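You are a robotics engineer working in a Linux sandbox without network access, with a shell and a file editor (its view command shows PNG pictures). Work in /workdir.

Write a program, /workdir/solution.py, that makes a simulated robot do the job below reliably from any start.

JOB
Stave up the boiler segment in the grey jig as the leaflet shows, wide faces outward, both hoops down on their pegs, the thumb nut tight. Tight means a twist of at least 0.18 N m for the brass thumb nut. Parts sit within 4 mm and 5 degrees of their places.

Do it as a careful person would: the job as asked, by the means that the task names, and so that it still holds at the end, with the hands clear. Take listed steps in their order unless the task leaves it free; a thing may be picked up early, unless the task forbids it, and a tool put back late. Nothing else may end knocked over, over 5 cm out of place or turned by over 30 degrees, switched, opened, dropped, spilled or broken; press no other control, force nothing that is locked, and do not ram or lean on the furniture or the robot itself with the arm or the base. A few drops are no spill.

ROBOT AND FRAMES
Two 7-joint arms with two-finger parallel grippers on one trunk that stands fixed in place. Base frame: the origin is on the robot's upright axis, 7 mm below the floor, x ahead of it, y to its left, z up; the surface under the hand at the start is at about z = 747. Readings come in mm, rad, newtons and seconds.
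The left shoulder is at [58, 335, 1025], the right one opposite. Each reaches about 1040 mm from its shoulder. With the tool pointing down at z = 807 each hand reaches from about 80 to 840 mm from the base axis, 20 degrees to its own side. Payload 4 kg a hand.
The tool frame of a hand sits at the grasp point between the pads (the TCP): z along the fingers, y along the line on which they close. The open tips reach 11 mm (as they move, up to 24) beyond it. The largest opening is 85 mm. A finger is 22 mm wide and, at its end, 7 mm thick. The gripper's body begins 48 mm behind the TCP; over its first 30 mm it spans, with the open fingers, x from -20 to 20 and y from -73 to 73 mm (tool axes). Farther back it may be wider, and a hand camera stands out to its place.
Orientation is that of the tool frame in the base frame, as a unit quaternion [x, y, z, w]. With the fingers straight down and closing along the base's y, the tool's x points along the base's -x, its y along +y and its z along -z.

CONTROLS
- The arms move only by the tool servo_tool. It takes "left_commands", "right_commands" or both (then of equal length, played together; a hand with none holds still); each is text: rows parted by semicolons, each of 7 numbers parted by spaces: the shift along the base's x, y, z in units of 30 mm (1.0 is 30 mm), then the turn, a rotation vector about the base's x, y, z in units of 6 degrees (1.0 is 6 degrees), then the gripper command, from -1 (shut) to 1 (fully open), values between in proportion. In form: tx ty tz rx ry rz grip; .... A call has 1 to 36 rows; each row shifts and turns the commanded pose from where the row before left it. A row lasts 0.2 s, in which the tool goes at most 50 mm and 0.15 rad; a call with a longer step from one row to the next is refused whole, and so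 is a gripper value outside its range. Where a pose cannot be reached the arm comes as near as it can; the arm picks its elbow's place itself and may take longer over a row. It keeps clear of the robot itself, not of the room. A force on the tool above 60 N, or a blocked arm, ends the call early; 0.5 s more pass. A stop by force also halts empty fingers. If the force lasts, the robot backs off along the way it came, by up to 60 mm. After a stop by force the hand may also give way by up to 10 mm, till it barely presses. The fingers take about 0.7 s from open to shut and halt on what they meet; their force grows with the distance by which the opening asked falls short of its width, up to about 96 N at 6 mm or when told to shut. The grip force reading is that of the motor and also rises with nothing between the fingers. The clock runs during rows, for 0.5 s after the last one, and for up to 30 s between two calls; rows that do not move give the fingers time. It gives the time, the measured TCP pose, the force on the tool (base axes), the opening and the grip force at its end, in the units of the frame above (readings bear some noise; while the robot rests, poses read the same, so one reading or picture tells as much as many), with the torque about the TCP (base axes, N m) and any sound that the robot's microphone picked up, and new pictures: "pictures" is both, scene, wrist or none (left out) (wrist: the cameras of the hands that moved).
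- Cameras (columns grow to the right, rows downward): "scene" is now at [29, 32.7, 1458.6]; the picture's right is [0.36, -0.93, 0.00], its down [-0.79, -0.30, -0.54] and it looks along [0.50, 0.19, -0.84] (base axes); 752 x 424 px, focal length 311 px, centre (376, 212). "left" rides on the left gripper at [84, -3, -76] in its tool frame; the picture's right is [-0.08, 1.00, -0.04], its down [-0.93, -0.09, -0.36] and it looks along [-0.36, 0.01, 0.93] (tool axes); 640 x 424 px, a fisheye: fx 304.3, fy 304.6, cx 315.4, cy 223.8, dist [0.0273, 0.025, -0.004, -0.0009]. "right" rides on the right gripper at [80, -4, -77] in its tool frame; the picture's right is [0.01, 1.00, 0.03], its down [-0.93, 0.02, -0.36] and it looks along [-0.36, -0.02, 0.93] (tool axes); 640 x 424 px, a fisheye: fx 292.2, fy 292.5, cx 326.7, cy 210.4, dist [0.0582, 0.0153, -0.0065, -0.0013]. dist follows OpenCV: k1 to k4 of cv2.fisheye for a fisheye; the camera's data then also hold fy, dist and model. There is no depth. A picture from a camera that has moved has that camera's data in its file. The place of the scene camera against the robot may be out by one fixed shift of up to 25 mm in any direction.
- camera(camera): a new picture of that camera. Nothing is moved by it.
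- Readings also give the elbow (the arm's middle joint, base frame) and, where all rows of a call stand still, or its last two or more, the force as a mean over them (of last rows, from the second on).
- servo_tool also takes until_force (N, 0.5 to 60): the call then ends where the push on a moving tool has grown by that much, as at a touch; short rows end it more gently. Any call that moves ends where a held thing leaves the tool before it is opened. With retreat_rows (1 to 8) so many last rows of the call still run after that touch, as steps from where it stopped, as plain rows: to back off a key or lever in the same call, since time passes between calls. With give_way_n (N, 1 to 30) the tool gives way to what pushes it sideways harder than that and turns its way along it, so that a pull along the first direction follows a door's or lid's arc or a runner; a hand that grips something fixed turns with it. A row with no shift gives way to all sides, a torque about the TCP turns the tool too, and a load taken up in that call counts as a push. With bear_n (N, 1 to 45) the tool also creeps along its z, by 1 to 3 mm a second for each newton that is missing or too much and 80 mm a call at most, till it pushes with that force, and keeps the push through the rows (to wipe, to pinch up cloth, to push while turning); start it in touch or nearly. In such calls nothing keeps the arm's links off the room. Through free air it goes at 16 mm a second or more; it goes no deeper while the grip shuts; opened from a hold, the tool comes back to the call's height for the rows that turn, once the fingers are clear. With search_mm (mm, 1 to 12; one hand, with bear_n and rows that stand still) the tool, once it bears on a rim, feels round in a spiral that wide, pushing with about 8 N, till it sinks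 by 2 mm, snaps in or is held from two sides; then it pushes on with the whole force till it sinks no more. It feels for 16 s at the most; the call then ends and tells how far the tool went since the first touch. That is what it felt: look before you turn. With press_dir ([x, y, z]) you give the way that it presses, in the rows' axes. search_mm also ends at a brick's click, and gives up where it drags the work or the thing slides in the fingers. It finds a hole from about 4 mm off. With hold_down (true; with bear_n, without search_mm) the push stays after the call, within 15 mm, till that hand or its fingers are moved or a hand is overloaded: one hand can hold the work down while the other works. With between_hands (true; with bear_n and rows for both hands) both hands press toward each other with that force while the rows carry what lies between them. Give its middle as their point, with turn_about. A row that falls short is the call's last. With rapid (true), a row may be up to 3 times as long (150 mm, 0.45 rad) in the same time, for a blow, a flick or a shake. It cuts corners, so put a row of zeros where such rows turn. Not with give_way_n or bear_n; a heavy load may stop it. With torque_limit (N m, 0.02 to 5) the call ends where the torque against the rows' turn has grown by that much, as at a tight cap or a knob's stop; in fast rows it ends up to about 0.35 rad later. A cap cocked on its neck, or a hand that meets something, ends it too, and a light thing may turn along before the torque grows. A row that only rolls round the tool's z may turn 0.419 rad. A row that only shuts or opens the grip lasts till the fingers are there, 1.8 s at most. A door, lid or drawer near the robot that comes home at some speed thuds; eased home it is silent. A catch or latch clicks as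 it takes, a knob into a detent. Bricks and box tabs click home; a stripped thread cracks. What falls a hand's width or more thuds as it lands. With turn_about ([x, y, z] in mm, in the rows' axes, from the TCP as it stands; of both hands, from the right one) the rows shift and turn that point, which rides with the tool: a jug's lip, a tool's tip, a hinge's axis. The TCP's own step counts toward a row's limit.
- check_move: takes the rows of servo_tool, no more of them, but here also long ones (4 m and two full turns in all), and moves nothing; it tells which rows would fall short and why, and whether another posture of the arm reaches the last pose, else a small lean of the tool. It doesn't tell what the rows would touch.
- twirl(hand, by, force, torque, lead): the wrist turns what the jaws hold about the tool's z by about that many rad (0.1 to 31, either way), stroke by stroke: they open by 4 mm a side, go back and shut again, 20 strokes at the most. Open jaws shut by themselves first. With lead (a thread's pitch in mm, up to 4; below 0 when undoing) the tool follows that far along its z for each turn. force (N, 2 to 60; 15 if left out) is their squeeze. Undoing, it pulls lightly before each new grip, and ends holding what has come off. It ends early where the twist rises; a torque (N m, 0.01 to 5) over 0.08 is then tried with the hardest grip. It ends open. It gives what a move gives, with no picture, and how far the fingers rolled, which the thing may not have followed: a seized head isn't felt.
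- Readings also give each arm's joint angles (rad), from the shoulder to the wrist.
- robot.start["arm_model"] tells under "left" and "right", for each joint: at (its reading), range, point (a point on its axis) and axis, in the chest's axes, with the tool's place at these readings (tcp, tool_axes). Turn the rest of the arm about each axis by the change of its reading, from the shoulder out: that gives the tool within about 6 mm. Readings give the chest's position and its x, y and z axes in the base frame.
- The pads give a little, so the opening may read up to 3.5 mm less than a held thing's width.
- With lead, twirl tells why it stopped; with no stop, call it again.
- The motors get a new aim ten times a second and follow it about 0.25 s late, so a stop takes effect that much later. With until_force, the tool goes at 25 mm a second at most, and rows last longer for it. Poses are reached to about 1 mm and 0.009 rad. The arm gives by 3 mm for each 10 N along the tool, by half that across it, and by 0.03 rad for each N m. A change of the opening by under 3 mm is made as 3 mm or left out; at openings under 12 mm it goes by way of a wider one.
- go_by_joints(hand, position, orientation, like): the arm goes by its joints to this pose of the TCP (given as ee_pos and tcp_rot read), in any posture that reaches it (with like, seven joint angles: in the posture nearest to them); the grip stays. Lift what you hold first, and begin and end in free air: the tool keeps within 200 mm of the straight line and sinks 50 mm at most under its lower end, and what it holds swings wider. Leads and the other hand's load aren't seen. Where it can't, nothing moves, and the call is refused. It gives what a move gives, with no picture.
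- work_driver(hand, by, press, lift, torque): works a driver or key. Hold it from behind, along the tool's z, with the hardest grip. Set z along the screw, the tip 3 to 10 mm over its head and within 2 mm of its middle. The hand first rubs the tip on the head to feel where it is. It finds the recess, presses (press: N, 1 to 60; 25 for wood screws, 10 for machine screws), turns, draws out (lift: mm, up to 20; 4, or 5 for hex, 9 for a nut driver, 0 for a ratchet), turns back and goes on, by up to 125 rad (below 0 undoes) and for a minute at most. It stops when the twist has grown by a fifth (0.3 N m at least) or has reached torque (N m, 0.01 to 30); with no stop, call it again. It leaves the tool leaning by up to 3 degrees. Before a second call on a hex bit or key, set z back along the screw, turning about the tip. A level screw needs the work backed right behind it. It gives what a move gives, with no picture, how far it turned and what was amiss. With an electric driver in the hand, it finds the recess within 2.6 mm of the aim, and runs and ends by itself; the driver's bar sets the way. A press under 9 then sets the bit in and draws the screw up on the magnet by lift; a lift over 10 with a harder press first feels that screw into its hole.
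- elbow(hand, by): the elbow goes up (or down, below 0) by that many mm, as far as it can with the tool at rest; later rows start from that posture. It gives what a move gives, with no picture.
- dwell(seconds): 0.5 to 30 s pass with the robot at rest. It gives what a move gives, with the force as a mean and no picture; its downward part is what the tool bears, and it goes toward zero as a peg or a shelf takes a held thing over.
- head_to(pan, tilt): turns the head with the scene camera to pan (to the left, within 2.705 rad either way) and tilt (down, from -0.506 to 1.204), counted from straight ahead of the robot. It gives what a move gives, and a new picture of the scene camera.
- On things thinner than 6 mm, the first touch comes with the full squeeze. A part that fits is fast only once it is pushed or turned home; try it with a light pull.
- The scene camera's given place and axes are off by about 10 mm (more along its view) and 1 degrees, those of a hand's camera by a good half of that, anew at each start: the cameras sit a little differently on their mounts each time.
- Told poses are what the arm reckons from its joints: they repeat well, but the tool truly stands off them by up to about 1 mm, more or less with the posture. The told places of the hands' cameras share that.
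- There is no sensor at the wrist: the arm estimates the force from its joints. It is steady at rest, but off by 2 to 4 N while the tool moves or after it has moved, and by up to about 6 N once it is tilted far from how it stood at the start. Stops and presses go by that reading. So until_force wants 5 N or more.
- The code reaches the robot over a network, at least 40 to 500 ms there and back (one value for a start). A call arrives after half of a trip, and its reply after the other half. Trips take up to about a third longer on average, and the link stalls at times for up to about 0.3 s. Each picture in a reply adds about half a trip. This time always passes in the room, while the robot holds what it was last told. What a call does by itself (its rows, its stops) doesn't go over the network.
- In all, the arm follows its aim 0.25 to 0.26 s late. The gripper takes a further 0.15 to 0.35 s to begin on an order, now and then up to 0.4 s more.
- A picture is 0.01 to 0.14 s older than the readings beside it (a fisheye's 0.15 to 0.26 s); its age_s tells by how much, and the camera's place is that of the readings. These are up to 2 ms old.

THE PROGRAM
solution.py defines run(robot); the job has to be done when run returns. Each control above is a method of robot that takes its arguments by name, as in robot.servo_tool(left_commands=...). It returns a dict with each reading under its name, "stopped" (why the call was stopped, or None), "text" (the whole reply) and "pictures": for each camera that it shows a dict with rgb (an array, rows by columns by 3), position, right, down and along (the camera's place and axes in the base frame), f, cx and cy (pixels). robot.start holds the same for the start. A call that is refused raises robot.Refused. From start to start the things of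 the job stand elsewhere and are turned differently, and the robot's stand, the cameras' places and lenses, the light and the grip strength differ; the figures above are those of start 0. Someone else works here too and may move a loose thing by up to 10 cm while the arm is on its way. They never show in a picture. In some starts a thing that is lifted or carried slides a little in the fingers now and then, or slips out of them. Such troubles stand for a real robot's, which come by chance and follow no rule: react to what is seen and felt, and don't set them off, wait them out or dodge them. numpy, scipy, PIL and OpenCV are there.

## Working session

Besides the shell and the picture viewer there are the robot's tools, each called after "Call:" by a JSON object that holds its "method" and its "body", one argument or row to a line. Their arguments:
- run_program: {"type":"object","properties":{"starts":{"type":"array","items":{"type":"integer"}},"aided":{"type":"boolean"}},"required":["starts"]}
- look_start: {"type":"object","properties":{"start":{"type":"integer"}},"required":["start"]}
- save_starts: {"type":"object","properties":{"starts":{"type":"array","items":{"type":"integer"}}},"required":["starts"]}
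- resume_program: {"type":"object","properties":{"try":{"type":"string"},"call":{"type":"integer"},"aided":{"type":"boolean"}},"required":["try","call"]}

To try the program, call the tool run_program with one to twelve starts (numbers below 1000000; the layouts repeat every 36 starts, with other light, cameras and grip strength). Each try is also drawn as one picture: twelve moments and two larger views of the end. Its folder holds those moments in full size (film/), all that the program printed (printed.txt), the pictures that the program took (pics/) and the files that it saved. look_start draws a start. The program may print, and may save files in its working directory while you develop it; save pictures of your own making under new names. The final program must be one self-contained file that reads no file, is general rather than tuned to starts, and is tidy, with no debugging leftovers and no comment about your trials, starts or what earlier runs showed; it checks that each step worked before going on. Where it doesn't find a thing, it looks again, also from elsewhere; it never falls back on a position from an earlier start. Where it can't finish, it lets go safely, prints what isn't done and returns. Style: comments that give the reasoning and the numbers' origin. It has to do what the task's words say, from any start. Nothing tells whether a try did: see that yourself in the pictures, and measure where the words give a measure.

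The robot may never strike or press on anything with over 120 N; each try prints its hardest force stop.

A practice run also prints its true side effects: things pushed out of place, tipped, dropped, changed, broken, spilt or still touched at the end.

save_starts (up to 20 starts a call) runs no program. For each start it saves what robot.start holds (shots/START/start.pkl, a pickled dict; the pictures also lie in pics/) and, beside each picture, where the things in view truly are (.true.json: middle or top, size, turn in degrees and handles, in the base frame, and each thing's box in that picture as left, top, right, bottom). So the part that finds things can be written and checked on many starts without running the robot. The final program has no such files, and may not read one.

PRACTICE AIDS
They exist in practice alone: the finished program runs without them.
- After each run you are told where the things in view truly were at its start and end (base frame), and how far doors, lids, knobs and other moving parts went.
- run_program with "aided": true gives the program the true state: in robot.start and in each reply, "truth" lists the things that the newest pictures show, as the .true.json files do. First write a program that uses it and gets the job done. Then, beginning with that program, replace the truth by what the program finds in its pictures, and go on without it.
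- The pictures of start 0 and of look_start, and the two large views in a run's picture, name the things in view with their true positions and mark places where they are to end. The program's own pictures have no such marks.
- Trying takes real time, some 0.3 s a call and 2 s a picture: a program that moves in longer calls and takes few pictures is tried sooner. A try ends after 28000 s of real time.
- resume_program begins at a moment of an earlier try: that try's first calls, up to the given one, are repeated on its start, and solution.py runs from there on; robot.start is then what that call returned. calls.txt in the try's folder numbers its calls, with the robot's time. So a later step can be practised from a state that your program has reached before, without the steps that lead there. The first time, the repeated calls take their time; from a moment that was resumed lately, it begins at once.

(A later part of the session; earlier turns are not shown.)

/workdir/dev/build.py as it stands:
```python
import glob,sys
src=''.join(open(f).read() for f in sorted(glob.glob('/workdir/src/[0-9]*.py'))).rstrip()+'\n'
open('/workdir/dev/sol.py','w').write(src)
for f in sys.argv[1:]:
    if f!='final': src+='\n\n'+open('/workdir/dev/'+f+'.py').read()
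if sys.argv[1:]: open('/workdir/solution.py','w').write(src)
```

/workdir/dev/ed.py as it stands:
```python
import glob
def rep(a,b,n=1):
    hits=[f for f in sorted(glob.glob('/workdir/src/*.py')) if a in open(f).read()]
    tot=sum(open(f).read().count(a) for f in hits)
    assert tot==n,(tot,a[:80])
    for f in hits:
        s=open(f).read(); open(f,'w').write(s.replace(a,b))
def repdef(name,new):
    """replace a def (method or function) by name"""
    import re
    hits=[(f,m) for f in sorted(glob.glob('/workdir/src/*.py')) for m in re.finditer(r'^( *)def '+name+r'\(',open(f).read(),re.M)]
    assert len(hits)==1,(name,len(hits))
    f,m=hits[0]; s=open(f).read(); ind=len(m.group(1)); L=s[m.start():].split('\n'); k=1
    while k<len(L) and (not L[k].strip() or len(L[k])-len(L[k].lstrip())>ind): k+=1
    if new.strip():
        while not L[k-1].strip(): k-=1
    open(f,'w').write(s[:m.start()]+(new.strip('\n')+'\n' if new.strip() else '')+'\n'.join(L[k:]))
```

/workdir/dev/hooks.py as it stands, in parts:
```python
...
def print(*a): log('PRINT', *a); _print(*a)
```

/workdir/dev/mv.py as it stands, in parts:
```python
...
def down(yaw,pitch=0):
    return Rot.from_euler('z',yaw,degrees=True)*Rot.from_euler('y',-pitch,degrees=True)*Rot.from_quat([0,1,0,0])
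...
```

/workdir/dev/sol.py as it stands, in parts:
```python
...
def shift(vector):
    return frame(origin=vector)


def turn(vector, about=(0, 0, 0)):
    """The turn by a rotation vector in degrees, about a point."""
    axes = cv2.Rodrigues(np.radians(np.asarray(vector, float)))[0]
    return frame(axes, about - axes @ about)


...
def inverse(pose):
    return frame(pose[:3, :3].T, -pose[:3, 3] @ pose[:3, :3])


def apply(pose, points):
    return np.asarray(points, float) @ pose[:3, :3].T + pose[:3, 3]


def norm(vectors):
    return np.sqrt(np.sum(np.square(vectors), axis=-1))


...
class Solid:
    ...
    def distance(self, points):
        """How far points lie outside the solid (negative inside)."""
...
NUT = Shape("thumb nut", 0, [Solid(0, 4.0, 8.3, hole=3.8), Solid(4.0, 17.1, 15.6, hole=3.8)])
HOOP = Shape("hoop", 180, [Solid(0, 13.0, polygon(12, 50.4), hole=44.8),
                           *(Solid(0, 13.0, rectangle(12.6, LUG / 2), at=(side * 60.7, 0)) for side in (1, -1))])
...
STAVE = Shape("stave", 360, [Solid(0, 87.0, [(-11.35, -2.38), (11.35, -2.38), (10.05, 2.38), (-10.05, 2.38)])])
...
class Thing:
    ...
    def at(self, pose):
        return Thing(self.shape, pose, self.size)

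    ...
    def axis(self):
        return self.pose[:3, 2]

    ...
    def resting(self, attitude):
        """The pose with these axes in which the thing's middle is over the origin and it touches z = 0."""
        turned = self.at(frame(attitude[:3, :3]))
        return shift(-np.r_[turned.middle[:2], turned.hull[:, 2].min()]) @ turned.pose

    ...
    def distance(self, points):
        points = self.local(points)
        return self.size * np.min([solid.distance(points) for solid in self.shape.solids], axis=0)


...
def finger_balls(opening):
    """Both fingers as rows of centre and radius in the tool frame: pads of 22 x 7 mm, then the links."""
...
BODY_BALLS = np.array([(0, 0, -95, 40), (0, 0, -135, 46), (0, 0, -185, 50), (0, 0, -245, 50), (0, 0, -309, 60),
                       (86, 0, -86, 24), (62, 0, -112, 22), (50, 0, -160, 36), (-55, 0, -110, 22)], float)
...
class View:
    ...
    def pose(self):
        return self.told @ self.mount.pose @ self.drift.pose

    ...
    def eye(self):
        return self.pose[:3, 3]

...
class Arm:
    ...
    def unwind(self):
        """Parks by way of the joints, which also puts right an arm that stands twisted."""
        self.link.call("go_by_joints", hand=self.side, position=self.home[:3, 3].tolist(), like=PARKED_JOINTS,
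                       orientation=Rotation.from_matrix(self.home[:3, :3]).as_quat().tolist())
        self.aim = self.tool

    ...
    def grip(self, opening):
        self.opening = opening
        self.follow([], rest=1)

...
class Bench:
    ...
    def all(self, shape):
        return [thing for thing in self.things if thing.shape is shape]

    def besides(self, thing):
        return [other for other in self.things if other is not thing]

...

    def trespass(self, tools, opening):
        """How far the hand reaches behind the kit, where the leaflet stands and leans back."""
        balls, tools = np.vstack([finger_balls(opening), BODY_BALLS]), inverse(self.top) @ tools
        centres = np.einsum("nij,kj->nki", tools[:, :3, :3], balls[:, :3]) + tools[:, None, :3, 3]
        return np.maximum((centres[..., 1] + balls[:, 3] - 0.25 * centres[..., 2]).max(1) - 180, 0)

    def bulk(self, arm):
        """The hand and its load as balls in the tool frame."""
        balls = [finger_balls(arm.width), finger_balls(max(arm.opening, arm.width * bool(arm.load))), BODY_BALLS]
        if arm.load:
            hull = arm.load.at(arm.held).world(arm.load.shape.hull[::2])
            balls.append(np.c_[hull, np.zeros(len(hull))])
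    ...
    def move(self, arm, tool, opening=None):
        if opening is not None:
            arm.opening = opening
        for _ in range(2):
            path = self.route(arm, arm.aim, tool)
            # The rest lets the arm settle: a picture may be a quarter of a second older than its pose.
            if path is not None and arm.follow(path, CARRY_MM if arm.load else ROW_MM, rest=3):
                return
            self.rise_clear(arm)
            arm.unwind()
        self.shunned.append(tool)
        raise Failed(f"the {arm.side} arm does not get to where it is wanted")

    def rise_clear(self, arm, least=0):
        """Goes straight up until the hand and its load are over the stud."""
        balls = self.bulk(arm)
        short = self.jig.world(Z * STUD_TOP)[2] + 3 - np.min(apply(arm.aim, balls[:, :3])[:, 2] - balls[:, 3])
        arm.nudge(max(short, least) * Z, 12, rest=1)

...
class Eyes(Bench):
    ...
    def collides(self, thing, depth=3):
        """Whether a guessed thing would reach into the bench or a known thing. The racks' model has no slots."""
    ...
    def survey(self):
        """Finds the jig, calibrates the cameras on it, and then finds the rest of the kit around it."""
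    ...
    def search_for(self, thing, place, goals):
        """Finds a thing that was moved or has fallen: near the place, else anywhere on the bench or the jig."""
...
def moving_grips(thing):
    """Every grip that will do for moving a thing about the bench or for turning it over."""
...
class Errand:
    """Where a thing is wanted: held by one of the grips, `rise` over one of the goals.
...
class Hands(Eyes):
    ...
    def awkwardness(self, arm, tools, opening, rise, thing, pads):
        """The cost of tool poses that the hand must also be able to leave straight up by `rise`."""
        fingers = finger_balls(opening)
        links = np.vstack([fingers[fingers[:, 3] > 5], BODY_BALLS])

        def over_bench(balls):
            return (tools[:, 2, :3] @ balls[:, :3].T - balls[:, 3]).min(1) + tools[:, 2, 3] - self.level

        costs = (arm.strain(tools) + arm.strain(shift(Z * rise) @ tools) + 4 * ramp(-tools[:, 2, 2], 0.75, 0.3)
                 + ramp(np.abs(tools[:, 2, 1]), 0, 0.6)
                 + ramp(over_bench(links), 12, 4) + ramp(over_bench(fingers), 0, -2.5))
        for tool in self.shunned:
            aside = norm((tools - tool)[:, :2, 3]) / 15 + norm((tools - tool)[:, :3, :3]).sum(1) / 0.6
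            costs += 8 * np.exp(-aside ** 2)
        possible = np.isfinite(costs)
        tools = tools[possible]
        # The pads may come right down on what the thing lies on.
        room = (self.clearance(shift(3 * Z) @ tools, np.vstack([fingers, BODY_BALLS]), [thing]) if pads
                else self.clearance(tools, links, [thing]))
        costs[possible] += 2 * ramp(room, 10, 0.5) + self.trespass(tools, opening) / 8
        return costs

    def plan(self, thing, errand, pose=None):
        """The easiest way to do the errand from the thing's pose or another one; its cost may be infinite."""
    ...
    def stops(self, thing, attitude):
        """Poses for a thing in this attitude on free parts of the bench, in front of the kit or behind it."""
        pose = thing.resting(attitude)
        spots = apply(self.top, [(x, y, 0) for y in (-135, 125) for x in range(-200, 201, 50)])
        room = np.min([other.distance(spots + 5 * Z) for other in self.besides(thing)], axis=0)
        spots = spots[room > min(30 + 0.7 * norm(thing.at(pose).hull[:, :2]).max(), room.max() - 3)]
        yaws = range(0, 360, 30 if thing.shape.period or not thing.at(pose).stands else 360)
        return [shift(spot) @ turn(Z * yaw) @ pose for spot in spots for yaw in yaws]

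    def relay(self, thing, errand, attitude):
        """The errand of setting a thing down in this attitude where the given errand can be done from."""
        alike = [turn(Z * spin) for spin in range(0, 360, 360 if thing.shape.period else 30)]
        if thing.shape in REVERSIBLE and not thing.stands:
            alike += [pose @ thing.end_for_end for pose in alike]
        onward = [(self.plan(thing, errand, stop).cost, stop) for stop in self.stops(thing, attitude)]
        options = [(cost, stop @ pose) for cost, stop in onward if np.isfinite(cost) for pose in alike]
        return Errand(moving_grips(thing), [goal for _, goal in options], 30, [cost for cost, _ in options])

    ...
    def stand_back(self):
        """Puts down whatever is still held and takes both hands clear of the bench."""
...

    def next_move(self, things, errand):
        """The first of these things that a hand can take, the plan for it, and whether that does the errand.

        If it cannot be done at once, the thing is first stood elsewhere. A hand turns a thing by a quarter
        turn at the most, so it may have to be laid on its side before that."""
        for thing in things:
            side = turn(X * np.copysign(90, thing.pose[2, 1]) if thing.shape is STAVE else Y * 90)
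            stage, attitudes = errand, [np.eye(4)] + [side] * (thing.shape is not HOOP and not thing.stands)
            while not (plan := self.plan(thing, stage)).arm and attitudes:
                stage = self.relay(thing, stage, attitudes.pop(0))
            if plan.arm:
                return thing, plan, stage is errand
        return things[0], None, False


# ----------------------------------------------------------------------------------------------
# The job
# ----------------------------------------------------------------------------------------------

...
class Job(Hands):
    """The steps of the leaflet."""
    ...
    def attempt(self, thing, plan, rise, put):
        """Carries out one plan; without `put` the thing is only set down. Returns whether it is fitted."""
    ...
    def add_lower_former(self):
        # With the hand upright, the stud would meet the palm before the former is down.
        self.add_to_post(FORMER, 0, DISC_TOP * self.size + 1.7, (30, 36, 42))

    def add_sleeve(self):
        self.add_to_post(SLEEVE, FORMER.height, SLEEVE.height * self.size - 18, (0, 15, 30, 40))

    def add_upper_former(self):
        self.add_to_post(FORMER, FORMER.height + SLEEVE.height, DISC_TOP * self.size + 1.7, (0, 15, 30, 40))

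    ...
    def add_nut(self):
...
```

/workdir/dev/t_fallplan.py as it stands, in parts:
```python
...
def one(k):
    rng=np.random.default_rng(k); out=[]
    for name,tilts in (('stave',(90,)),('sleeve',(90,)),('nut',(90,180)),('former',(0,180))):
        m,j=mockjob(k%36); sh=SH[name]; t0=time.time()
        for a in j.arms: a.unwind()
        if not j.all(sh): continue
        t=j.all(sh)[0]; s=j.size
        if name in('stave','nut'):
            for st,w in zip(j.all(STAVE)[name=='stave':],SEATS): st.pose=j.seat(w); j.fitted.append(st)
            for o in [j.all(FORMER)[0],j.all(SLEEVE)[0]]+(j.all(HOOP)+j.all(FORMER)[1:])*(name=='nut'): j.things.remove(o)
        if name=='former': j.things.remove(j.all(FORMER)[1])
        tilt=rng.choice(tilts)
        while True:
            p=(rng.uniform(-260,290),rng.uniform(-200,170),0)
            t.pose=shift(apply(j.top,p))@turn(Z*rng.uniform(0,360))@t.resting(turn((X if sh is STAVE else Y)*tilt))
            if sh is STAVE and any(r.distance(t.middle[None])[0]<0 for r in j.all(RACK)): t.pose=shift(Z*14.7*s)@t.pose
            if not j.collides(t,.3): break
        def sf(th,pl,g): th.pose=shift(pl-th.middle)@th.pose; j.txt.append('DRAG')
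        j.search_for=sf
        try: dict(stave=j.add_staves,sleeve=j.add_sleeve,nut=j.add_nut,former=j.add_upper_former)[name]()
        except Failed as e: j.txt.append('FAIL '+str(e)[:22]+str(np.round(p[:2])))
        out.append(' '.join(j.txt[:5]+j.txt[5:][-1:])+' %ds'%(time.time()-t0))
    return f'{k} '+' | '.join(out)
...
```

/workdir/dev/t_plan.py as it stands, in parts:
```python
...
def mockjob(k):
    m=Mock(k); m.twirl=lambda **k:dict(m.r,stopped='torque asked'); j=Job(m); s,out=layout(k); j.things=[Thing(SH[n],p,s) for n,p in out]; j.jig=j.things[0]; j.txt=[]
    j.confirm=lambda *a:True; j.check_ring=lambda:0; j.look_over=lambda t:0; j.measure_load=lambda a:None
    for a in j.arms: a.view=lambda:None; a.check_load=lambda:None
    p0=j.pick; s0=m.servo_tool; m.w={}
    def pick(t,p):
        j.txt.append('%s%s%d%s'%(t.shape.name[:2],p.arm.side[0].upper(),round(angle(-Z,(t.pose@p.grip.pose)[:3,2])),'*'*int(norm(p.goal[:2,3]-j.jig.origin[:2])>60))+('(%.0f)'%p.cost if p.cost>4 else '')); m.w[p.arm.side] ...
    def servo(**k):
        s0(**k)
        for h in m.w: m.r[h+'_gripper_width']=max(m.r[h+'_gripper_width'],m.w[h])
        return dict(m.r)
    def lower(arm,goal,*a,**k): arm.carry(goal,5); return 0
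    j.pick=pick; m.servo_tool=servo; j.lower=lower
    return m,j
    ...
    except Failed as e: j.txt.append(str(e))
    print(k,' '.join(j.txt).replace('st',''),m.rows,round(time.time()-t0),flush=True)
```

```bash
cd /workdir && cat src/5_find.py | sed -n 1,32p; sed -n 96,225p src/5_find.py; sed -n 197,217p src/2_vision.py; sed -n 255,279p src/1_shapes.py
```

```text
# ----------------------------------------------------------------------------------------------
# Finding the parts
# ----------------------------------------------------------------------------------------------

# No step and six level ones, as starts for a fit.
AROUND = [0 * Z, *map(heading, range(0, 360, 60))]


def tumbled(thing):
    """The poses in which a fallen thing may stand, those in which it may lean, and those in which it may lie.

    They are about 6 mm apart at its rim. A hoop is too thin to stay on edge."""
    shape = thing.shape
    step = {STAVE: 7.5, NUT: 15}.get(shape, 10)
    spins = {STAVE: range(0, 180, 45), HOOP: range(0, 180, 10)}.get(shape, [0])
    limits = [0, 35] if shape is HOOP else [0, 35, 72, 91] + [181] * (shape not in REVERSIBLE)
    for low, high in itertools.pairwise(limits):
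        poses = []
        for tilt in np.arange(np.ceil(low / step) * step, high, step):
            count = max(11 if shape is STAVE else 1, round(360 / step * np.sin(np.radians(tilt))))
            poses += [thing.resting(turn(Z * way) @ turn(Y * tilt) @ turn(Z * spin))
                      for way in np.arange(count) * 360 / count for spin in spins]
        yield poses


def nearest(views, thing, count):
    """The closest views that show a thing."""
    return sorted(views, key=lambda view: norm(view.eye - thing.middle) - 1e3 * view.shows(thing.hull).mean())[:count]


class Eyes(Bench):
    """Finds the parts at the start, and again when one was moved or has fallen."""
    def review(self, stave, views):
        """Corrects a standing stave's lean, and returns the evidence that its wide face is where it is thought."""
        views = nearest(views, stave, 5)
        fit([stave], views, [Freedom(stave, (0.8, 0.5, 0.3), (2, 0.3, 1), stave.pose)], self.things)
        return sum(bevel(stave, view) for view in views)

    def confirm(self, thing, *views):
        """Corrects a resting thing's pose by the best of several fits; False if it is not about there."""
        if thing.shape is STAVE and thing.stands:
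            guesses = [thing.at(thing.pose @ turn(X * lean)) for lean in (0, -2, 2)]
            freedoms = [Freedom(guess, (0.8, 0.8, 0.3), (2, 0.2, 1.5), guess.pose) for guess in guesses]
        else:
            guesses = [thing.at(shift(4 * way) @ thing.pose) for way in AROUND]
            yaw = 3 if thing.shape.period or not thing.stands else 0
            freedoms = [Freedom(guess, (2, 2, 0.3), (0, 0, yaw)) for guess in guesses]
        for guess, freedom in zip(guesses, freedoms):
            fit([guess], views, [freedom], self.besides(thing))
        best = max(guesses, key=lambda guess: guess.support + 0.05 * (guess is guesses[0]))
        thing.support = best.support
        if best.support > LIKELY:
            thing.pose = best.pose
        return best.support > LIKELY

    def look_around(self, target, distance, count):
        views = []
        for _ in range(count):
            views.append(self.look_at(target, distance, views))
        return views

    def inspect(self, guess):
        """The guess as four close views show it; its support tells how well they outline it."""
        views = self.look_around(guess.middle, 180, 4)
        guess = refined(guess, views, self.things)
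        if guess.shape in REVERSIBLE and guess.axis[2] < 0:
            guess.pose = guess.pose @ guess.end_for_end
        if guess.shape is STAVE and guess.axis[2] > 0.8:
            # In the ring its neighbours hide its bevels, but it came there with the wide face out.
            inward = (self.jig.origin - guess.origin) * (1, 1, 0)
            in_ring = guess.axis[2] > 0.98 and norm(inward) < PEG_CIRCLE
            if (inward @ guess.pose[:3, 1] if in_ring else sum(bevel(guess, view) for view in views)) < 0:
                guess.pose = guess.pose @ turn(Z * 180)
        if not guess.shape.period:
            # A round thing's y is made level, so that some of its grips close level.
            guess.pose = guess.pose @ turn(Z * bearing(guess.pose[2, :3]))
        return guess

    def look_over(self, thing):
        """Makes sure of a known thing's pose."""
        self.things = self.besides(thing)
        seen = self.inspect(thing.at(thing.pose))
        if seen.support < FAINT:
            raise Lost(thing.middle)
        self.take_note(thing, seen)

    def take_note(self, thing, seen):
        thing.pose, thing.support, self.just_found = seen.pose, seen.support, thing
        self.things.append(thing)

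    def upright_staves(self, views, place):
        """Guesses at staves that stand or lean near a place.

        Little but their tops shows from above, so these are sought, and the rest is fitted piece by piece."""
        def merit(guess):
            return outlined(guess, views, self.things)

        top = Thing(STUBS[0], np.eye(4), self.size)
        poses = [top.resting(turn(Z * yaw) @ turn(Y * tilt)) for yaw in range(0, 180, 12) for tilt in (-20, 0, 20)]
        space = EdgeSpace(views, shift(place + Z * STAVE.height), 120, 2, self.things, quorum=4)
        tops = space.search(top, poses, 20, range(-30, 37, 2))
        for top in tops:
            fit([top], views, [Freedom(top, 2, 10)], self.things)
        for top in sorted(tops, key=merit)[-5:]:
            guesses = [top.at(turn(25 * way, top.middle) @ top.pose) for way in AROUND]
            for guess, shape in itertools.product(guesses, [*STUBS[1:], STAVE]):
                guess.shape = shape
                fit([guess], views, [Freedom(guess, 2, 15)], self.things, (5, 4, 3))
            yield max(guesses, key=merit)

    def guesses_near(self, thing, place, heights, expected):
        """Poses of a lost thing near a place that are worth a closer look, the likeliest first."""
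        place = np.r_[place[:2], self.level]
        views = self.look_around(place, 270, 3)
        views += [self.look_at(place + 90 * heading(way), 270) for way in (0, 120, 240)]
        for stave in self.all(STAVE):
            if stave.stands and norm(stave.origin - place) < 150:
                self.review(stave, views)
        space = EdgeSpace(views, shift(place), 130 + thing.shape.extent, 3, self.things)
        guesses = [thing.at(pose) for pose in expected if norm(pose[:2, 3] - place[:2]) < 130]
        if thing.shape is STAVE:
            guesses += self.upright_staves(views, place)
        for poses in tumbled(thing):
            guesses += [guess for guess in space.search(thing, poses, 40, heights) if not self.collides(guess, 5)][:12]
        for guess in guesses:
            fit([guess], views, [Freedom(guess, 3, 8)], self.things, (5, 4, 3, 2, 1.5))
            guess.support += outlined(guess, views, self.things)
        for guess in sorted(guesses, key=lambda guess: -guess.support)[:20]:
            guess = refined(guess, views, self.things)
            # The leaflet, from 215 mm behind the jig, shows pictures of the parts.
            if guess.support > FAINT and not self.collides(guess) and apply(inverse(self.top), guess.middle)[1] < 215:
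                yield guess

    def search_for(self, thing, place, goals):
        """Finds a thing that was moved or has fallen: near the place, else anywhere on the bench or the jig."""
        self.things = self.besides(thing)
        expected = [pose for pose in (thing.pose, goals[0]) if not self.collides(thing.at(pose), 5)]
        # It may rest on the bench, on a stave, on a hoop, rack or the plate, or on a boss or the ring.
        low = (0, 6, 14, 25)
        tiles = apply(self.top, [(x, y, 0) for x in (-390, -190, 10, 210) for y in (-110, 110)])
        patches = [(tile, low) for tile in sorted([place, *tiles], key=lambda tile: norm(tile - place))]
        seen = []
        for guess in (guess for patch in (*patches, (self.jig.origin, range(30, 125, 7)))
                      for guess in self.guesses_near(thing, *patch, expected)):
            if all(norm(guess.middle - other.middle) > 6 for other in seen):
                seen.append(self.inspect(guess))
                if seen[-1].support > PLAIN:
                    break
        # A faint likeness is believed only near the place.
        seen = [guess for guess in seen if guess.support > (FAINT if norm((guess.middle - place)[:2]) < 200 else PLAIN)]
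        if not seen:
            raise Failed(f"a {thing.shape.name} is nowhere to be seen on the bench")
        self.take_note(thing, max(seen, key=lambda guess: guess.support))

    def locate(self, thing, goal):
        """Looks closely at a thing that should be at its goal, and searches for it if it is not about there."""
        try:
            self.look_over(thing)
        except Lost as loss:
            self.search_for(thing, loss.place, [goal])


def refined(thing, views, others):
    """The best of several fits that start a few mm apart: a single fit may settle on the wrong edges."""
    flips = (0, 180) if thing.shape is STAVE else (0,)
    for step in (6, 3):
        # Most things come to rest flat on one of their faces.
        normal = max([*thing.pose[:3, :3].T, *-thing.pose[:3, :3].T], key=lambda axis: axis[2])
        flat = turn(swing(normal, Z), thing.middle) @ thing.pose
        poses = [thing.pose @ shift(step * way) for way in (0 * Z, X, -X, Y, -Y, Z, -Z)]
        poses += [shift(step * way) @ flat for way in (0 * Z, Z, -Z)]
        poses += [turn(1.5 * step * way, thing.middle) @ thing.pose for way in (X, -X, Y, -Y) if thing.shape is HOOP]
        guesses = [thing.at(pose @ turn(Z * flip)) for pose in poses for flip in flips]
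        for guess in guesses:
            fit([guess], views, [Freedom(guess, 3, 8)], others, (4, 3, 2, 1.5, 1.5))
            guess.support += outlined(guess, views, others)
        thing = max(guesses, key=lambda guess: guess.support)
    thing.support = outlined(thing, views, others)
    if thing.shape is STAVE and thing.stands:
        thing.support = max(thing.support, fitted_top(thing, views, others).support)
    return thing


    def axis(self):
        return self.pose[:3, 2]

    @property
    def stands(self):
        return angle(self.axis, Z) < 7

    @property
    def middle(self):
        return self.world(self.shape.middle)

    @property
    def hull(self):
        return self.world(self.shape.hull)

    @property
    def end_for_end(self):
        return turn(Y * 180, self.shape.middle * self.size)

    def resting(self, attitude):
        """The pose with these axes in which the thing's middle is over the origin and it touches z = 0."""
        turned = self.at(frame(attitude[:3, :3]))
        return shift(-np.r_[turned.middle[:2], turned.hull[:, 2].min()]) @ turned.pose

    def hides(self, points, eye, skin=0.15):
```

```bash
cd /workdir && sed -n 128,330p src/7_job.py
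```

```text
    def add_to_post(self, shape, height, floor, tilts):
        grips = round_grips(shape.solids[-1].radius * self.size, floor, tilts)
        goals = [self.in_jig(height, yaw) for yaw in range(0, 360, 30)]
        self.add(shape, Errand(grips, goals, (STUD_TOP - height) * self.size + 12), self.slide_on)

    def add_lower_former(self):
        # With the hand upright, the stud would meet the palm before the former is down.
        self.add_to_post(FORMER, 0, DISC_TOP * self.size + 1.7, (30, 36, 42))

    def add_sleeve(self):
        self.add_to_post(SLEEVE, FORMER.height, SLEEVE.height * self.size - 18, (0, 15, 30, 40))

    def add_upper_former(self):
        self.add_to_post(FORMER, FORMER.height + SLEEVE.height, DISC_TOP * self.size + 1.7, (0, 15, 30, 40))

    # The staves --------------------------------------------------------------------------------

    @property
    def ring(self):
        return [stave for stave in self.all(STAVE) if stave in self.fitted]

    def taken(self, seat):
        return any(norm(stave.origin - seat[:3, 3]) < 8 for stave in self.ring)

    def closes_gap(self, seat):
        """Whether the seat on the side from which a stave comes in is already taken."""
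        return self.taken(turn(Z * -30, self.jig.origin) @ seat)

    def stave_errand(self, way):
        last = way == SEATS[-1] or self.closes_gap(self.seat(way))
        return Errand(face_grips(self.size, last), [self.seat(way)], STAVE.height * self.size + 14)

    def put_stave(self, arm, seat, rise):
        """Brings a stave in from outside like a keystone, then feels its foot into the groove.

        The groove between the ring and the lower former is only 0.7 mm wider than the stave. The ring is
        4 mm higher than the former, so the foot goes down over the former and is drawn out against the ring."""
        stave, aside = arm.load, 0 if self.closes_gap(seat) else -3

        def by(along, inward, up):
            return seat @ shift((along, inward, up))

        ring, disc = RING_TOP * self.size, DISC_TOP * self.size
        arm.carry(by(aside, -5, rise - 4), 8)
        # A touch on the ring tells how far the stave has slid down in the fingers, which hold 16 mm of it.
        if arm.carry(by(aside, -5, ring + 20), 5, until_force=9):
            arm.carry(by(aside, -5, ring - 8), 2.5, until_force=7)
        if (slid := (arm.carried - seat)[2, 3] - ring) > 20:
            return False
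        arm.held = arm.held @ shift(-Z * slid)
        arm.carry(by(aside, -5, ring + 7), 5)
        arm.carry(by(0, 1.3, ring + 5), 3)
        arm.carry(by(0, 1.3, disc + 1.2), 2, until_force=8)
        arm.carry(by(0, -0.3, disc + 0.8), 2)
        # The last one goes down leaning outward, so that the inner pad passes its neighbours.
        home = by(0, -0.3, 0) @ turn(X * (0 if aside else 1.2), Z * disc)
        short = self.lower(arm, home, 14)
        if short > 4:
            self.feel_in(arm, 6, 2)
            short = self.lower(arm, home, 14)
        if short > disc - 1.5:
            return False
        self.release(arm, 8, seat)
        self.check_seated(arm, stave, seat, short < 2.5)
        return True

    def stave_order(self, ways):
        """The loose staves in the order in which to try them for the first of these seats.

        Staves are shared out over all the open seats, so that no far stave is left for a far seat. A fallen
        one waits until the racks are empty and it is easy to get at, unless it is in the way."""
        def in_the_way(stave):
            return norm((stave.hull - self.jig.origin)[:, :2]).min() < PEG_CIRCLE - 10

        standing = [stave for stave in self.loose(STAVE) if stave.stands]
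        if standing:
            errands = [self.stave_errand(way) for way in ways[:len(standing)]]
            costs = [[min(self.plan(stave, errand).cost, 12) for stave in standing] for errand in errands]
            standing = [standing[index] for index in linear_sum_assignment(costs)[1]]
        fallen = [stave for stave in self.loose(STAVE) if not stave.stands]
        return sorted(standing + fallen, key=in_the_way, reverse=True)

    def straighten(self, stave, seat):
        """Tips a stave back that leans outward or inward, with the side of the shut fingers."""
        way = seat[:3, 1] * np.sign(seat[:3, 1] @ stave.axis)
        point = stave.world(Z * (STAVE.height - 9)) + 14 * way
        cost, tool, arm = min(((costs[0], tools[0], arm) for arm in self.arms
                               for costs, tools in [self.pressing_poses(arm, point, 25, None)]),
                              key=lambda option: option[0])
        if not np.isfinite(cost):
            return
        self.travel(arm, shift(25 * Z) @ tool, SHUT)
        stave.pose = seat
        stroke = np.array([shift(-way * far) @ tool for far in np.arange(0, 26, 0.5)])
        gaps = self.clearance(stroke, finger_balls(SHUT), [other for other in self.things if other.shape is not STAVE])
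        if arm.go(tool, 5, until_force=9):
            # From a mm off, the stave falls upright by itself.
            arm.go(stroke[np.argmax(gaps < 0.8)], 1.5, rest=2)
            arm.go(tool, 3)
        self.rise_clear(arm)

    def check_ring(self):
        """Looks the ring over, since a stave may have been upset after it was set. True if it is whole and straight."""
        if any(thing.shape is HOOP for thing in self.fitted):
            # Inside a hoop the staves can no longer move.
            return True
        views, leaning = self.look_around(self.jig.world(Z * STAVE.height), 190, 3), []
        for stave in self.ring:
            seat = min(map(self.seat, SEATS), key=lambda seat: norm(seat[:3, 3] - stave.origin))
            top = fitted_top(stave.at(seat), views, self.besides(stave), (-2, 0, 2, 4, 6))
            stave.pose, stave.support = top.pose, top.support
            if top.support < PLAIN:
                self.locate(stave, seat)
            if not self.sits(stave, [seat]):
                self.fitted.remove(stave)
            elif abs(seat[:3, 1] @ (stave.world(Z * STAVE.height) - seat[:3, 3])) > 2:
                # The mouth of a hoop gathers in no more than these 2 mm.
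                leaning.append((stave, seat))
        for stave, seat in sorted(leaning, key=lambda pair: pair[0].axis @ pair[1][:3, 1]):
            self.straighten(stave, seat)
        return not leaning and not self.loose(STAVE)

    def add_staves(self):
        """Fills the open seats and sees to it that all staves stand straight."""
        for _ in range(4):
            while ways := [way for way in SEATS if not self.taken(self.seat(way))]:
                self.add(STAVE, self.stave_errand(ways[0]), self.put_stave, order=lambda: self.stave_order(ways))
            if self.check_ring():
                return
        if self.loose(STAVE):
            raise Failed("the staves do not stay in their seats")

    # The hoops ---------------------------------------------------------------------------------

    def plan_pressing(self, hoop, goal, rise):
        """The arms and their tool poses at the goal: the first holds one lug, the second presses on the other."""
        grips, best = lug_grips(self.size, range(0, 51, 5), (0,)), (np.inf, None)
        for arms, pose in itertools.product(itertools.permutations(self.arms), (goal, goal @ turn(Z * 180))):
            holds = pose @ [grip.pose for grip in grips]
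            costs = self.awkwardness(arms[0], holds, grips[0].opening, rise, hoop, False) + 5 * (1 + holds[:, 2, 2])
            presses = self.pressing_poses(arms[1], hoop.at(pose).world((-PEG_CIRCLE, 0, HOOP.height)), rise, hoop)
            for (cost, hold), (press_cost, press) in itertools.product(zip(costs, holds), zip(*presses)):
                # The hands have to stay apart, and the wrists on their own sides.
                gaps = norm(apply(hold, BODY_BALLS[:, :3])[:, None] - apply(press, BODY_BALLS[:, :3]))
                wrists = arms[0].outward * (apply(hold, -HAND * Z) - apply(press, -HAND * Z))
                crowding = ramp(np.min(gaps - BODY_BALLS[:, 3:] - BODY_BALLS[:, 3]), 90, 35) + ramp(wrists[1], 260, 120)
                if cost + press_cost + 3 * crowding < best[0]:
                    best = cost + press_cost + 3 * crowding, dict(zip(arms, (hold, press)))
        if not best[1]:
            raise Failed("the hands cannot reach both lugs of a hoop")
        return best[1]

    def press_hoop(self, hoop, goal, force):
        """Takes a hoop down to its pegs with both hands.

        It is a snug fit: pushed by one lug it cocks, and unless a lug is gripped it rolls about the two."""
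        rise = self.in_jig(STAVE.height + 20)[2, 3] - goal[2, 3]
        tools = self.plan_pressing(hoop, goal, rise)
        holder, presser = tools
        for arm in sorted(self.arms, key=lambda arm: arm is not self.active):
            self.move(arm, shift(rise * Z) @ tools[arm], LUG + 16 if arm is holder else SHUT)
        height = (hoop.middle - hoop.at(goal).middle)[2]
        if holder.go(hoop.pose @ inverse(goal) @ tools[holder], 5, until_force=9):
            holder.grip(SHUT)
            holder.go(shift(height * Z) @ tools[holder], 3)
            presser.go(shift(height * Z) @ tools[presser], 5, until_force=force)
            # The arms give by 0.3 mm for each newton.
            self.together(-Z * (height + 0.3 * force), until_force=force)
            height = np.mean([(arm.tool - tools[arm])[2, 3] for arm in self.arms])
            hoop.pose = shift(height * Z) @ goal
            holder.grip(LUG + 12)
        self.together(Z * (rise - height))
        for arm in self.arms:
            self.park(arm)
        self.locate(hoop, goal)

    def put_hoop(self, arm, goal, rise):
        """Sets a hoop over the staves, as far as it goes with a light push."""
        hoop, mouth = arm.load, (self.in_jig(STAVE.height) - goal)[2, 3]
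        arm.carry(shift(Z * (rise - 3)) @ goal, 5)
        arm.carry(shift(Z * (mouth + 3)) @ goal, 5, until_force=7)
        if self.lower(arm, goal, 6) > mouth - 6:
            # It is either snug at the mouth, or has slid in the fingers and rides on the staves' tops.
            self.measure_load(arm)
            miss = (arm.carried - goal)[:3, 3]
            if norm(miss[:2]) > 2 or miss[2] > mouth + 5:
                return False
        self.release(arm, 12, arm.carried)
        self.check_seated(arm, hoop, goal, False, slack=mouth + 5, lean=15)
        return True

    def add_hoop(self, peg, yaw):
        goals, mouth = [self.in_jig(peg, yaw), self.in_jig(peg, yaw + 180)], (STAVE.height - peg) * self.size
        self.add_staves()
        hoop = self.add(HOOP, Errand(lug_grips(self.size), goals, mouth + 18), self.put_hoop, slack=mouth + 5, lean=15)
        for force in (22, 28, 36, 46):
            self.press_hoop(hoop, min(goals, key=lambda goal: norm(turn_between(goal, hoop.pose))), force)
            if self.sits(hoop, goals, slack=2.2, lean=3.5):
                break
        if not self.sits(hoop, goals):
            raise Failed("a hoop does not go down to its pegs")

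    # The nut -----------------------------------------------------------------------------------
```

```bash
cd /workdir/dev && python3 - <<'E'
s=open('t_plan.py').read()
s=s.replace("j.measure_load=lambda a:None","j.measure_load=lambda a:None; j.aligned_view=lambda a:None; j.locate=lambda t,g:setattr(t,'pose',g)")
s=s.replace("    print(k,' '.join","""    tr=inverse(j.top)@np.array([t for h,t in m.trace]); c=np.einsum('nij,kj->nki',tr[:,:3,:3],BODY_BALLS[:,:3])+tr[:,None,:3,3]
    j.txt.append('room%d'%((170-c[...,1])*.866+c[...,2]/2-BODY_BALLS[:,3]).min())
    print(k,' '.join""")
open('t_plan.py','w').write(s)
E
(timeout 550 python3 t_plan.py "range(0,36,2)" > /tmp/before0.txt & timeout 550 python3 t_plan.py "range(1,36,2)" > /tmp/before1.txt; wait) 2>&1 | tail -8; sort -n /tmp/before?.txt | sed -E 's/ [LR][0-9]+\b\*?//g'
```

```text
0 foL30 slL0 foL0 hoL10 hoL10 thL0 room43 2074 10
1 foL30 slL0 foL0 hoL10 hoR20 thR0 room38 2045 10
2 foL30 slL15 foL0 hoL10 hoL20 thL0 room43 2073 10
3 foL30 slL0 foL15 hoL10 hoR0 thR0 room58 2112 10
4 foL30 slL15 foR15 hoR0 hoR10 thR0 room26 2122 9
5 foL30 slL0 foL0 hoL10 hoR20 thR0 room42 2062 10
6 foR30 slR0 foL0 hoR10 hoR10 thR0 room24 2158 10
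7 foL30 slR15 foL0 hoR10 hoL30* hoR0 thL0 room63 2280 10
8 foL30 slL0 foL0 hoL10 hoL30* hoL0 thL0 room77 2134 10
9 foL30 slL0 foL0 hoR10 hoR10 thR0 room32 2179 10
10 foL30 slL0 foL0 hoL10 hoR20 thR0 room43 2029 10
11 foL30 slL0 foL0 hoL10 hoL20 thL0 room77 2031 9
12 foL30 slL0 foL0 hoR10 hoR20 thR0 room42 2075 9
13 foL30 slR15 foL0 hoR10 hoR10 thR0 room29 2097 9
14 foR30 slR0(4) foL15 hoR20 hoR0 thL0 room33 2004 9
15 foL30 slL0 foL0 hoL10 hoR20 thL0 room33 2034 9
16 foR30 slR0 foR15 hoR0 hoR10 thR0 room32 2118 10
17 foL30 slR15 foL0 hoL10 hoL20 thL0 room42 2094 10
18 foL30 slR0 foR15 hoR10 hoR0 thL0 room31 2175 10
19 foL30 slL0 foL0 hoR10 hoR0 thR0 room31 2130 10
20 foL30 slL15 foL0 hoL10 hoL10 thL30* thL0 room44 2120 10
21 foL30 slL0 foL0 hoL10 hoL10 thL0 room38 2095 10
22 foL30 slL15 foL0 hoL10 hoL30 thL0 room45 2063 10
23 foL30 slL15 foR15 hoR10 hoR10 thR0 room32 2161 9
24 foL30 slL30 foL0 hoL10 hoL40 thL0 room57 2045 9
25 foR30 slR15 foL15 hoR10 hoR20 thL0 room76 2101 9
26 foL30 slL0 foL0 hoL10 hoL10 thL0 room58 2056 9
27 foR30 slL0 foL0 hoR20 hoR0 thR0 room33 2150 10
28 foR30 slR15 foR15 hoL10 hoR0 thR0 room54 2257 10
29 foL30 slL0 foL0 hoL10 hoL20 thL0 room61 2027 9
30 foL30 slL15 foL15 hoL10 hoR30(9) thR0 room8 2043 9
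31 foL30 slL0 foL0 hoL10 hoL0 thL0 room45 2142 10
32 foL30 slR15 foL0 hoL10 hoR20 thR0 room33 2110 10
33 foL30 slL0 foL15 hoL10 hoL0 thR0* thL0 room33 2256 10
34 foR30 slR0 foL0 hoR10 hoR0 thR0 room33 2102 11
35 foL30 slL15 foL15 hoL10 hoR20(4) thR0(6) room-8 2077 10
```

```bash
cd /workdir/dev && cat > /tmp/t.py <<'E'
from ed import *
repdef('trespass','''
    def trespass(self, tools, opening):
        """How far the hand reaches behind the kit; infinite where its body could meet the leaflet.

        The leaflet stands 170 mm or more behind the jig and leans back by 30 degrees."""
        balls, tools = np.vstack([BODY_BALLS, finger_balls(opening)]), inverse(self.top) @ tools
        centres = np.einsum("nij,kj->nki", tools[:, :3, :3], balls[:, :3]) + tools[:, None, :3, 3]
        depths = (centres - 170 * Y) @ (0, 0.866, -0.5) + balls[:, 3]
        behind = np.maximum((centres @ (0, 1, -0.25) + balls[:, 3]).max(1) - 180, 0)
        return np.where(depths[:, :len(BODY_BALLS)].max(1) > 0, np.inf, behind)
''')
rep('''        for tool in self.shunned:
            aside = norm((tools - tool)[:, :2, 3]) / 15 + norm((tools - tool)[:, :3, :3]).sum(1) / 0.6
            costs += 8 * np.exp(-aside ** 2)
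''','''        failures = 0
        for tool in self.shunned:
            aside = norm((tools - tool)[:, :2, 3]) / 15 + norm((tools - tool)[:, :3, :3]).sum(1) / 0.6
            failures += np.exp(-aside ** 2)
        # What has failed twice is not tried again.
        costs += np.where(failures > 1.5, np.inf, 8 * failures)
''')
rep('''                return
            self.rise_clear(arm)
            arm.unwind()
        self.shunned.append(tool)
''','''                return
            self.shunned.append(tool)
            self.rise_clear(arm)
            arm.unwind()
''')
rep('''        options = [(cost, stop @ pose) for cost, stop in onward''','''        # Handling a thing once more counts as much as a somewhat awkward grip.
        options = [(cost + 3, stop @ pose) for cost, stop in onward''')
repdef('next_move','''
    def next_move(self, things, errand):
        """The first of these things that a hand can take, the plan for it, and whether that does the errand.

        If there is no easy way at once, the thing is first stood elsewhere. A hand turns a thing by a quarter
        turn at the most, so before that it may have to be laid on its side, or even be moved upside down."""
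        for thing in things:
            side = turn(X * np.copysign(90, thing.pose[2, 1]) if thing.shape is STAVE else Y * 90)
            quarters = 0 if thing.stands or thing.shape is HOOP else 2 if thing.axis[2] < -0.7 else 1
            stage, plans = errand, [self.plan(thing, errand)]
            for attitude in (np.eye(4), side, side @ side)[:quarters + 1]:
                if min(plan.cost for plan in plans) > 7:
                    stage = self.relay(thing, stage, attitude)
                    plans.append(self.plan(thing, stage))
            if (best := min(plans, key=lambda plan: plan.cost)).arm:
                return thing, best, best is plans[0]
        return things[0], None, False
''')
E
python3 - < /tmp/t.py; python3 build.py; (timeout 550 python3 t_plan.py "range(0,36,2)" > /tmp/after0.txt & timeout 550 python3 t_plan.py "range(1,36,2)" > /tmp/after1.txt; wait) 2>&1 | tail -8; diff <(sort -n /tmp/before?.txt | sed -E 's/ [0-9]+$//') <(sort -n /tmp/after?.txt| sed -E 's/ [0-9]+$//')
```

```text
5c5
< 4 foL30 slL15 R8 R16 R16 R24 R24 R16* R16 R24 R24 R24 R8 R8 R6 foR15 hoR0 hoR10 thR0 room26 2122
---
> 4 foL30 slL15 R8 R16 R16 R24 R24 R16*(5) R16 R24 R24 R24 R8 R8 R6 foR15 hoR0 hoR10 thR0 room26 2122
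8,9c8,9
< 7 foL30 slR15 L8 L8 L8 L16 L32 L24 L24 L24 L24 L24 L24 L0 foL0 hoR10 hoL30* hoR0 thL0 room63 2280
< 8 foL30 slL0 L8 L16 L8 L8 L8 L24 L24 L24 L16 L16 L24 L0 foL0 hoL10 hoL30* hoL0 thL0 room77 2134
---
> 7 foL30 slR15 L8 L8 L8 L16 L32 L24 L24 L24 L24 L24 L24 L0 foL0 hoR10 hoL30*(5) hoR0 thL0 room63 2280
> 8 foL30 slL0 L8 L16 L8 L8 L8 L24 L24 L24 L16 L16 L24 L0 foL0 hoL10 hoL30*(4) hoL0 thL0 room77 2134
17c17
< 16 foR30 slR0 L8 L8 R8 R24 R24 R16* R16 R24 R24 R24 R16 R16 R6 foR15 hoR0 hoR10 thR0 room32 2118
---
> 16 foR30 slR0 L8 L8 R8 R24 R24 R16*(5) R16 R24 R24 R24 R16 R16 R6 foR15 hoR0 hoR10 thR0 room32 2118
19c19
< 18 foL30 slR0 R8 R16 R24 R24 R24 R16* R16 R24 R24 R16 R8 R8 R0 foR15 hoR10 hoR0 thL0 room31 2175
---
> 18 foL30 slR0 R8 R16 R24 R24 R24 R16*(5) R16 R24 R24 R16 R8 R8 R0 foR15 hoR10 hoR0 thL0 room31 2175
24c24
< 23 foL30 slL15 L16 L32 R16 R24 R24 R24* R16 R24 R24 R24 R24 R16 R12 foR15 hoR10 hoR10 thR0 room32 2161
---
> 23 foL30 slL15 L16 L32 R16 R24 R24 R24*(6) R16 R24 R24 R24 R24 R16 R12 foR15 hoR10 hoR10 thR0 room32 2161
31c31
< 30 foL30 slL15 L24 L32 L8 L16 L32 L24 L24 L24 L16 L24 L24 L6 foL15 hoL10 hoR30(9) thR0 room8 2043
---
> 30 foL30 slL15 L24 L32 L8 L16 L32 L24 L24 L24 L16 L24 L24 L6 foL15 hoL10 hoL45*(5) hoL20 thR0 room45 2146
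34c34
< 33 foL30 slL0 L16 L24 L24 L24 L24 L24 L24 L16 L8 L8 L8 L0 foL15 hoL10 hoL0 thR0* thL0 room33 2256
---
> 33 foL30 slL0 L16 L24 L24 L24 L24 L24 L24 L16 L8 L8 L8 L0 foL15 hoL10 hoL0 thR0* thL0 room33 2244
36c36
< 35 foL30 slL15 L24 L32 L8 L16 L32 L24 L24 L24 L16 L24 L24 L0 foL15 hoL10 hoR20(4) thR0(6) room-8 2077
---
> 35 foL30 slL15 L24 L32 L8 L16 L32 L24 L24 L24 L16 L24 L24 L0 foL15 hoL10 hoR20(4) thR0(7) room7 2073
```

```bash
cd /workdir/dev && python3 - <<'E'
s=open('t_fallplan.py').read()
s=s.replace("if not j.collides(t,.3): break","if not j.collides(t,.3) and (k%2 or min(o.distance(t.hull).min() for o in j.besides(t))<3): break")
s=s.replace("out.append(' '.join(","out.append('[%d %d %d] '%(tilt,p[0],p[1])+' '.join(")
s=s.replace("j.txt[:5]+j.txt[5:][-1:]","j.txt[:6]+j.txt[6:][-1:]")
open('t_fallplan.py','w').write(s)
E
timeout 570 python3 t_fallplan.py "range(0,40)"
```

```text
0 [90 136 -5] stL45*(6) stL0 1s | [90 261 -29] slL33*(7) slL15 1s | [90 -211 -53] thL14*(12) thL30*(6) thL0 14s | [0 58 -127] foL0 0s
1 [90 21 151] stR20*(12) stR45*(4) stL0 4s | [90 261 -84] slR33*(8) slR15 2s | [90 173 -87] thR33*(7) thL0 12s | [180 -115 77] foR45*(12) foR50 35s
2 [90 -209 22] stL45*(6) stL0 1s | [90 -85 141] slL33*(7) slL0 0s | [180 94 -49] thL30*(13) thL30*(6) thL0 93s | [180 27 -119] foR45*(12) foR56 16s
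3 [90 -212 -112] stL32*(6) stL6 1s | [90 60 -165] slL30*(11) slR45*(5) slR0 2s | [180 -172 71] thL60*(13) thL60*(6) thL0 137s | [0 -99 -199] foR0 0s
4 [90 -215 24] stR32*(8) stL0 4s | [90 -140 56] slR33*(7) slR0 2s | [180 -105 -22] thR0*(17) thL30*(12) thL30*(6) thR0 214s | [0 -258 56] foR40 0s
5 [90 -102 -180] stL45*(5) stL0 1s | [90 289 41] slL33*(8) slL15 3s | [90 275 132] thR15*(11) thR30*(6) thL0 13s | [0 218 -115] foL0 0s
6 [90 207 -39] stR45*(6) stL0 2s | [90 286 108] slL33*(8) slL15 2s | [180 -22 97] thR0*(17) thL60*(12) thL60*(6) thL0 237s | [180 -50 115] foR0*(13) foL45*(10) foL50 34s
7 [90 -136 -88] stL32*(6) stL0 1s | [90 44 168] slL45*(5) slL15 0s | [180 283 -120] thL30*(13) thL30*(6) thL0 106s | [180 76 -183] foL45*(10) foL50 32s
8 [90 -80 165] stL45*(5) stL0 0s | [90 -231 153] slL30*(12) slL45*(4) slL0 2s | [90 -108 -33] thL33*(9) thL0 9s | [180 -84 -95] foL30*(11) foL30*(6) foL0 16s
```

```bash
cd /workdir/dev && cat exp3.py; cat build.py; head -30 exp.py
```

```text
def lay(job, stave, spot, yaw, lean):
    goal = job.top @ shift((*spot, 0)) @ turn(Z * yaw)
    plan = job.plan(stave, Errand(face_grips(job.size), [goal], 30)); arm = plan.arm
    job.pick(stave, plan)
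    job.travel(arm, shift(20 * Z) @ goal @ inverse(arm.held))
    arm.carry(shift(2 * Z) @ goal @ turn(X * lean), 5)
    job.release(arm, 30, goal @ shift(Z * 2.4) @ turn(X * np.copysign(90, lean)))
    try: job.look_over(stave)
    except Lost as l: job.search_for(stave, l.place, [goal])
def _run0(robot):
    job = Job(robot); job.survey()
    staves = sorted(job.all(STAVE), key=lambda s: norm(s.origin[:2]))
    for stave, spot, yaw, lean in ((staves[0], (-93 * job.size, 22), 0, 15), (staves[1], (100 * job.size, 40), 0, 15)):
        try: lay(job, stave, spot, yaw, lean)
        except Lost as l: job.search_for(stave, l.place, [stave.pose])
        errand = job.stave_errand(240)
        for _ in range(4):
            thing, plan, direct = job.next_move([stave], errand)
            print('at', apply(inverse(job.top), stave.middle).round(1), stave.pose[2, :3].round(2), bool(plan))
            if plan: break
            try: job.shove(stave)
            except Lost as l:
                job.rise_clear(job.active); job.search_for(stave, l.place, errand.goals)
import glob,sys
src=''.join(open(f).read() for f in sorted(glob.glob('/workdir/src/[0-9]*.py'))).rstrip()+'\n'
open('/workdir/dev/sol.py','w').write(src)
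for f in sys.argv[1:]:
    if f!='final': src+='\n\n'+open('/workdir/dev/'+f+'.py').read()
if sys.argv[1:]: open('/workdir/solution.py','w').write(src)
def lay(job, stave, spot, yaw, lean):
    goal = job.top @ shift((*spot, 0)) @ turn(Z * yaw)
    plan = job.plan(stave, Errand(face_grips(job.size), [goal], 30)); arm = plan.arm
    job.pick(stave, plan)
    job.travel(arm, shift(20 * Z) @ goal @ inverse(arm.held))
    arm.carry(shift(2 * Z) @ goal @ turn(X * lean), 5)
    job.release(arm, 30, goal @ shift(Z * 2.4) @ turn(X * np.copysign(90, lean)))
    try: job.look_over(stave)
    except Lost as l: job.search_for(stave, l.place, [goal])
def _run0(robot):
    job = Job(robot); job.survey()
    staves = sorted(job.all(STAVE), key=lambda s: norm(s.origin[:2]))
    for stave, spot, yaw, lean in ((staves[0], (-110, -135), 90, 15), (staves[1], (10, -135), -90, -15)):
        lay(job, stave, spot, yaw, lean)
        for tilt, touch, ask in ((45, 1, 0), (45, 1, 20.5), (45, 0, 20.5), (30, 1, 20.5), (60, 1, 20.5), (45, 1, 18.5), (0, 1, 0), (15, 1, 0), (30, 1, 0)):
            size = job.size
            grips = [Grip(turn(Z * y) @ tips, 21.5 * size, 0, 11) for y in (90, -90) for tips in tilted_tips(PAD * np.cos(np.radians(90 - tilt)) - 2.5 * size, 45 * size, 90 - tilt)]
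            grips += [g.moved(stave.end_for_end) for g in grips]
            plan = job.plan(stave, Errand(grips, [stave.pose], 30)); arm = plan.arm
            if not arm: print('no plan', tilt); continue
            job.travel(arm, shift(40 * Z) @ stave.pose @ plan.grip.pose, plan.grip.opening)
            if not job.confirm(stave, arm.view()):
                job.search_for(stave, stave.middle, [stave.pose]); print('moved'); continue
            g = stave.pose @ plan.grip.pose
            arm.go(shift(8 * Z) @ g, 10); arm.go(shift(-6 * touch * Z) @ g, 1.5, until_force=6)
            z0, f0 = (arm.tool - g)[2, 3], arm.reading('contact_force')[2]
            arm.grip(ask); w1, f1, z1 = arm.width, arm.reading('finger_force'), (arm.tool - g)[2, 3]
            arm.nudge(12 * Z, 5, rest=5); w2, f2 = arm.width, arm.reading('finger_force')
            print('wide', 'up' if stave.pose[2, 1] < 0 else 'down', tilt, touch, ask, 'z %.1f F %.1f | w %.1f f %.0f z %.1f | w %.1f f %.0f' % (z0, f0, w1, f1, z1, w2, f2))
            arm.go(shift(1 * Z) @ g, 4, until_force=6); arm.grip(33); arm.nudge(30 * Z, 10)
```

```bash
cd /workdir/dev && cat > /tmp/t.py <<'E'
from ed import *
rep("30 if thing.shape.period or not thing.at(pose).stands else 360)","30 if thing.shape.period or abs(pose[2, 2]) < 0.9 else 360)")
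E
python3 - < /tmp/t.py; cat > exp4.py <<'E'
def _run0(robot):
    job = Job(robot); job.survey()
    job.add_lower_former(); job.add_sleeve(); job.add_upper_former()
    nut = job.all(NUT)[0]; spins = [turn(Z * s) for s in range(0, 360, 30)]
    def do(goals):
        plan = job.plan(nut, Errand(moving_grips(nut), [g @ s for g in goals for s in spins], 30))
        try: job.attempt(nut, plan, 30, None)
        except Lost as l: job.rise_clear(job.active); job.search_for(nut, l.place, goals)
    try:
        do(job.stops(nut, turn(Y * 90))); do(job.stops(nut, turn(Y * 180)))
        do([job.top @ shift((50, 94 * job.size, 0)) @ nut.resting(turn(Y * 180))])
    except Exception as e: print('staging', repr(e))
    print('staged', apply(inverse(job.top), nut.middle).round(), nut.axis.round(2))
    job.add_nut(); job.stand_back()
E
python3 build.py hooks exp4
```

```text
(no output)
```

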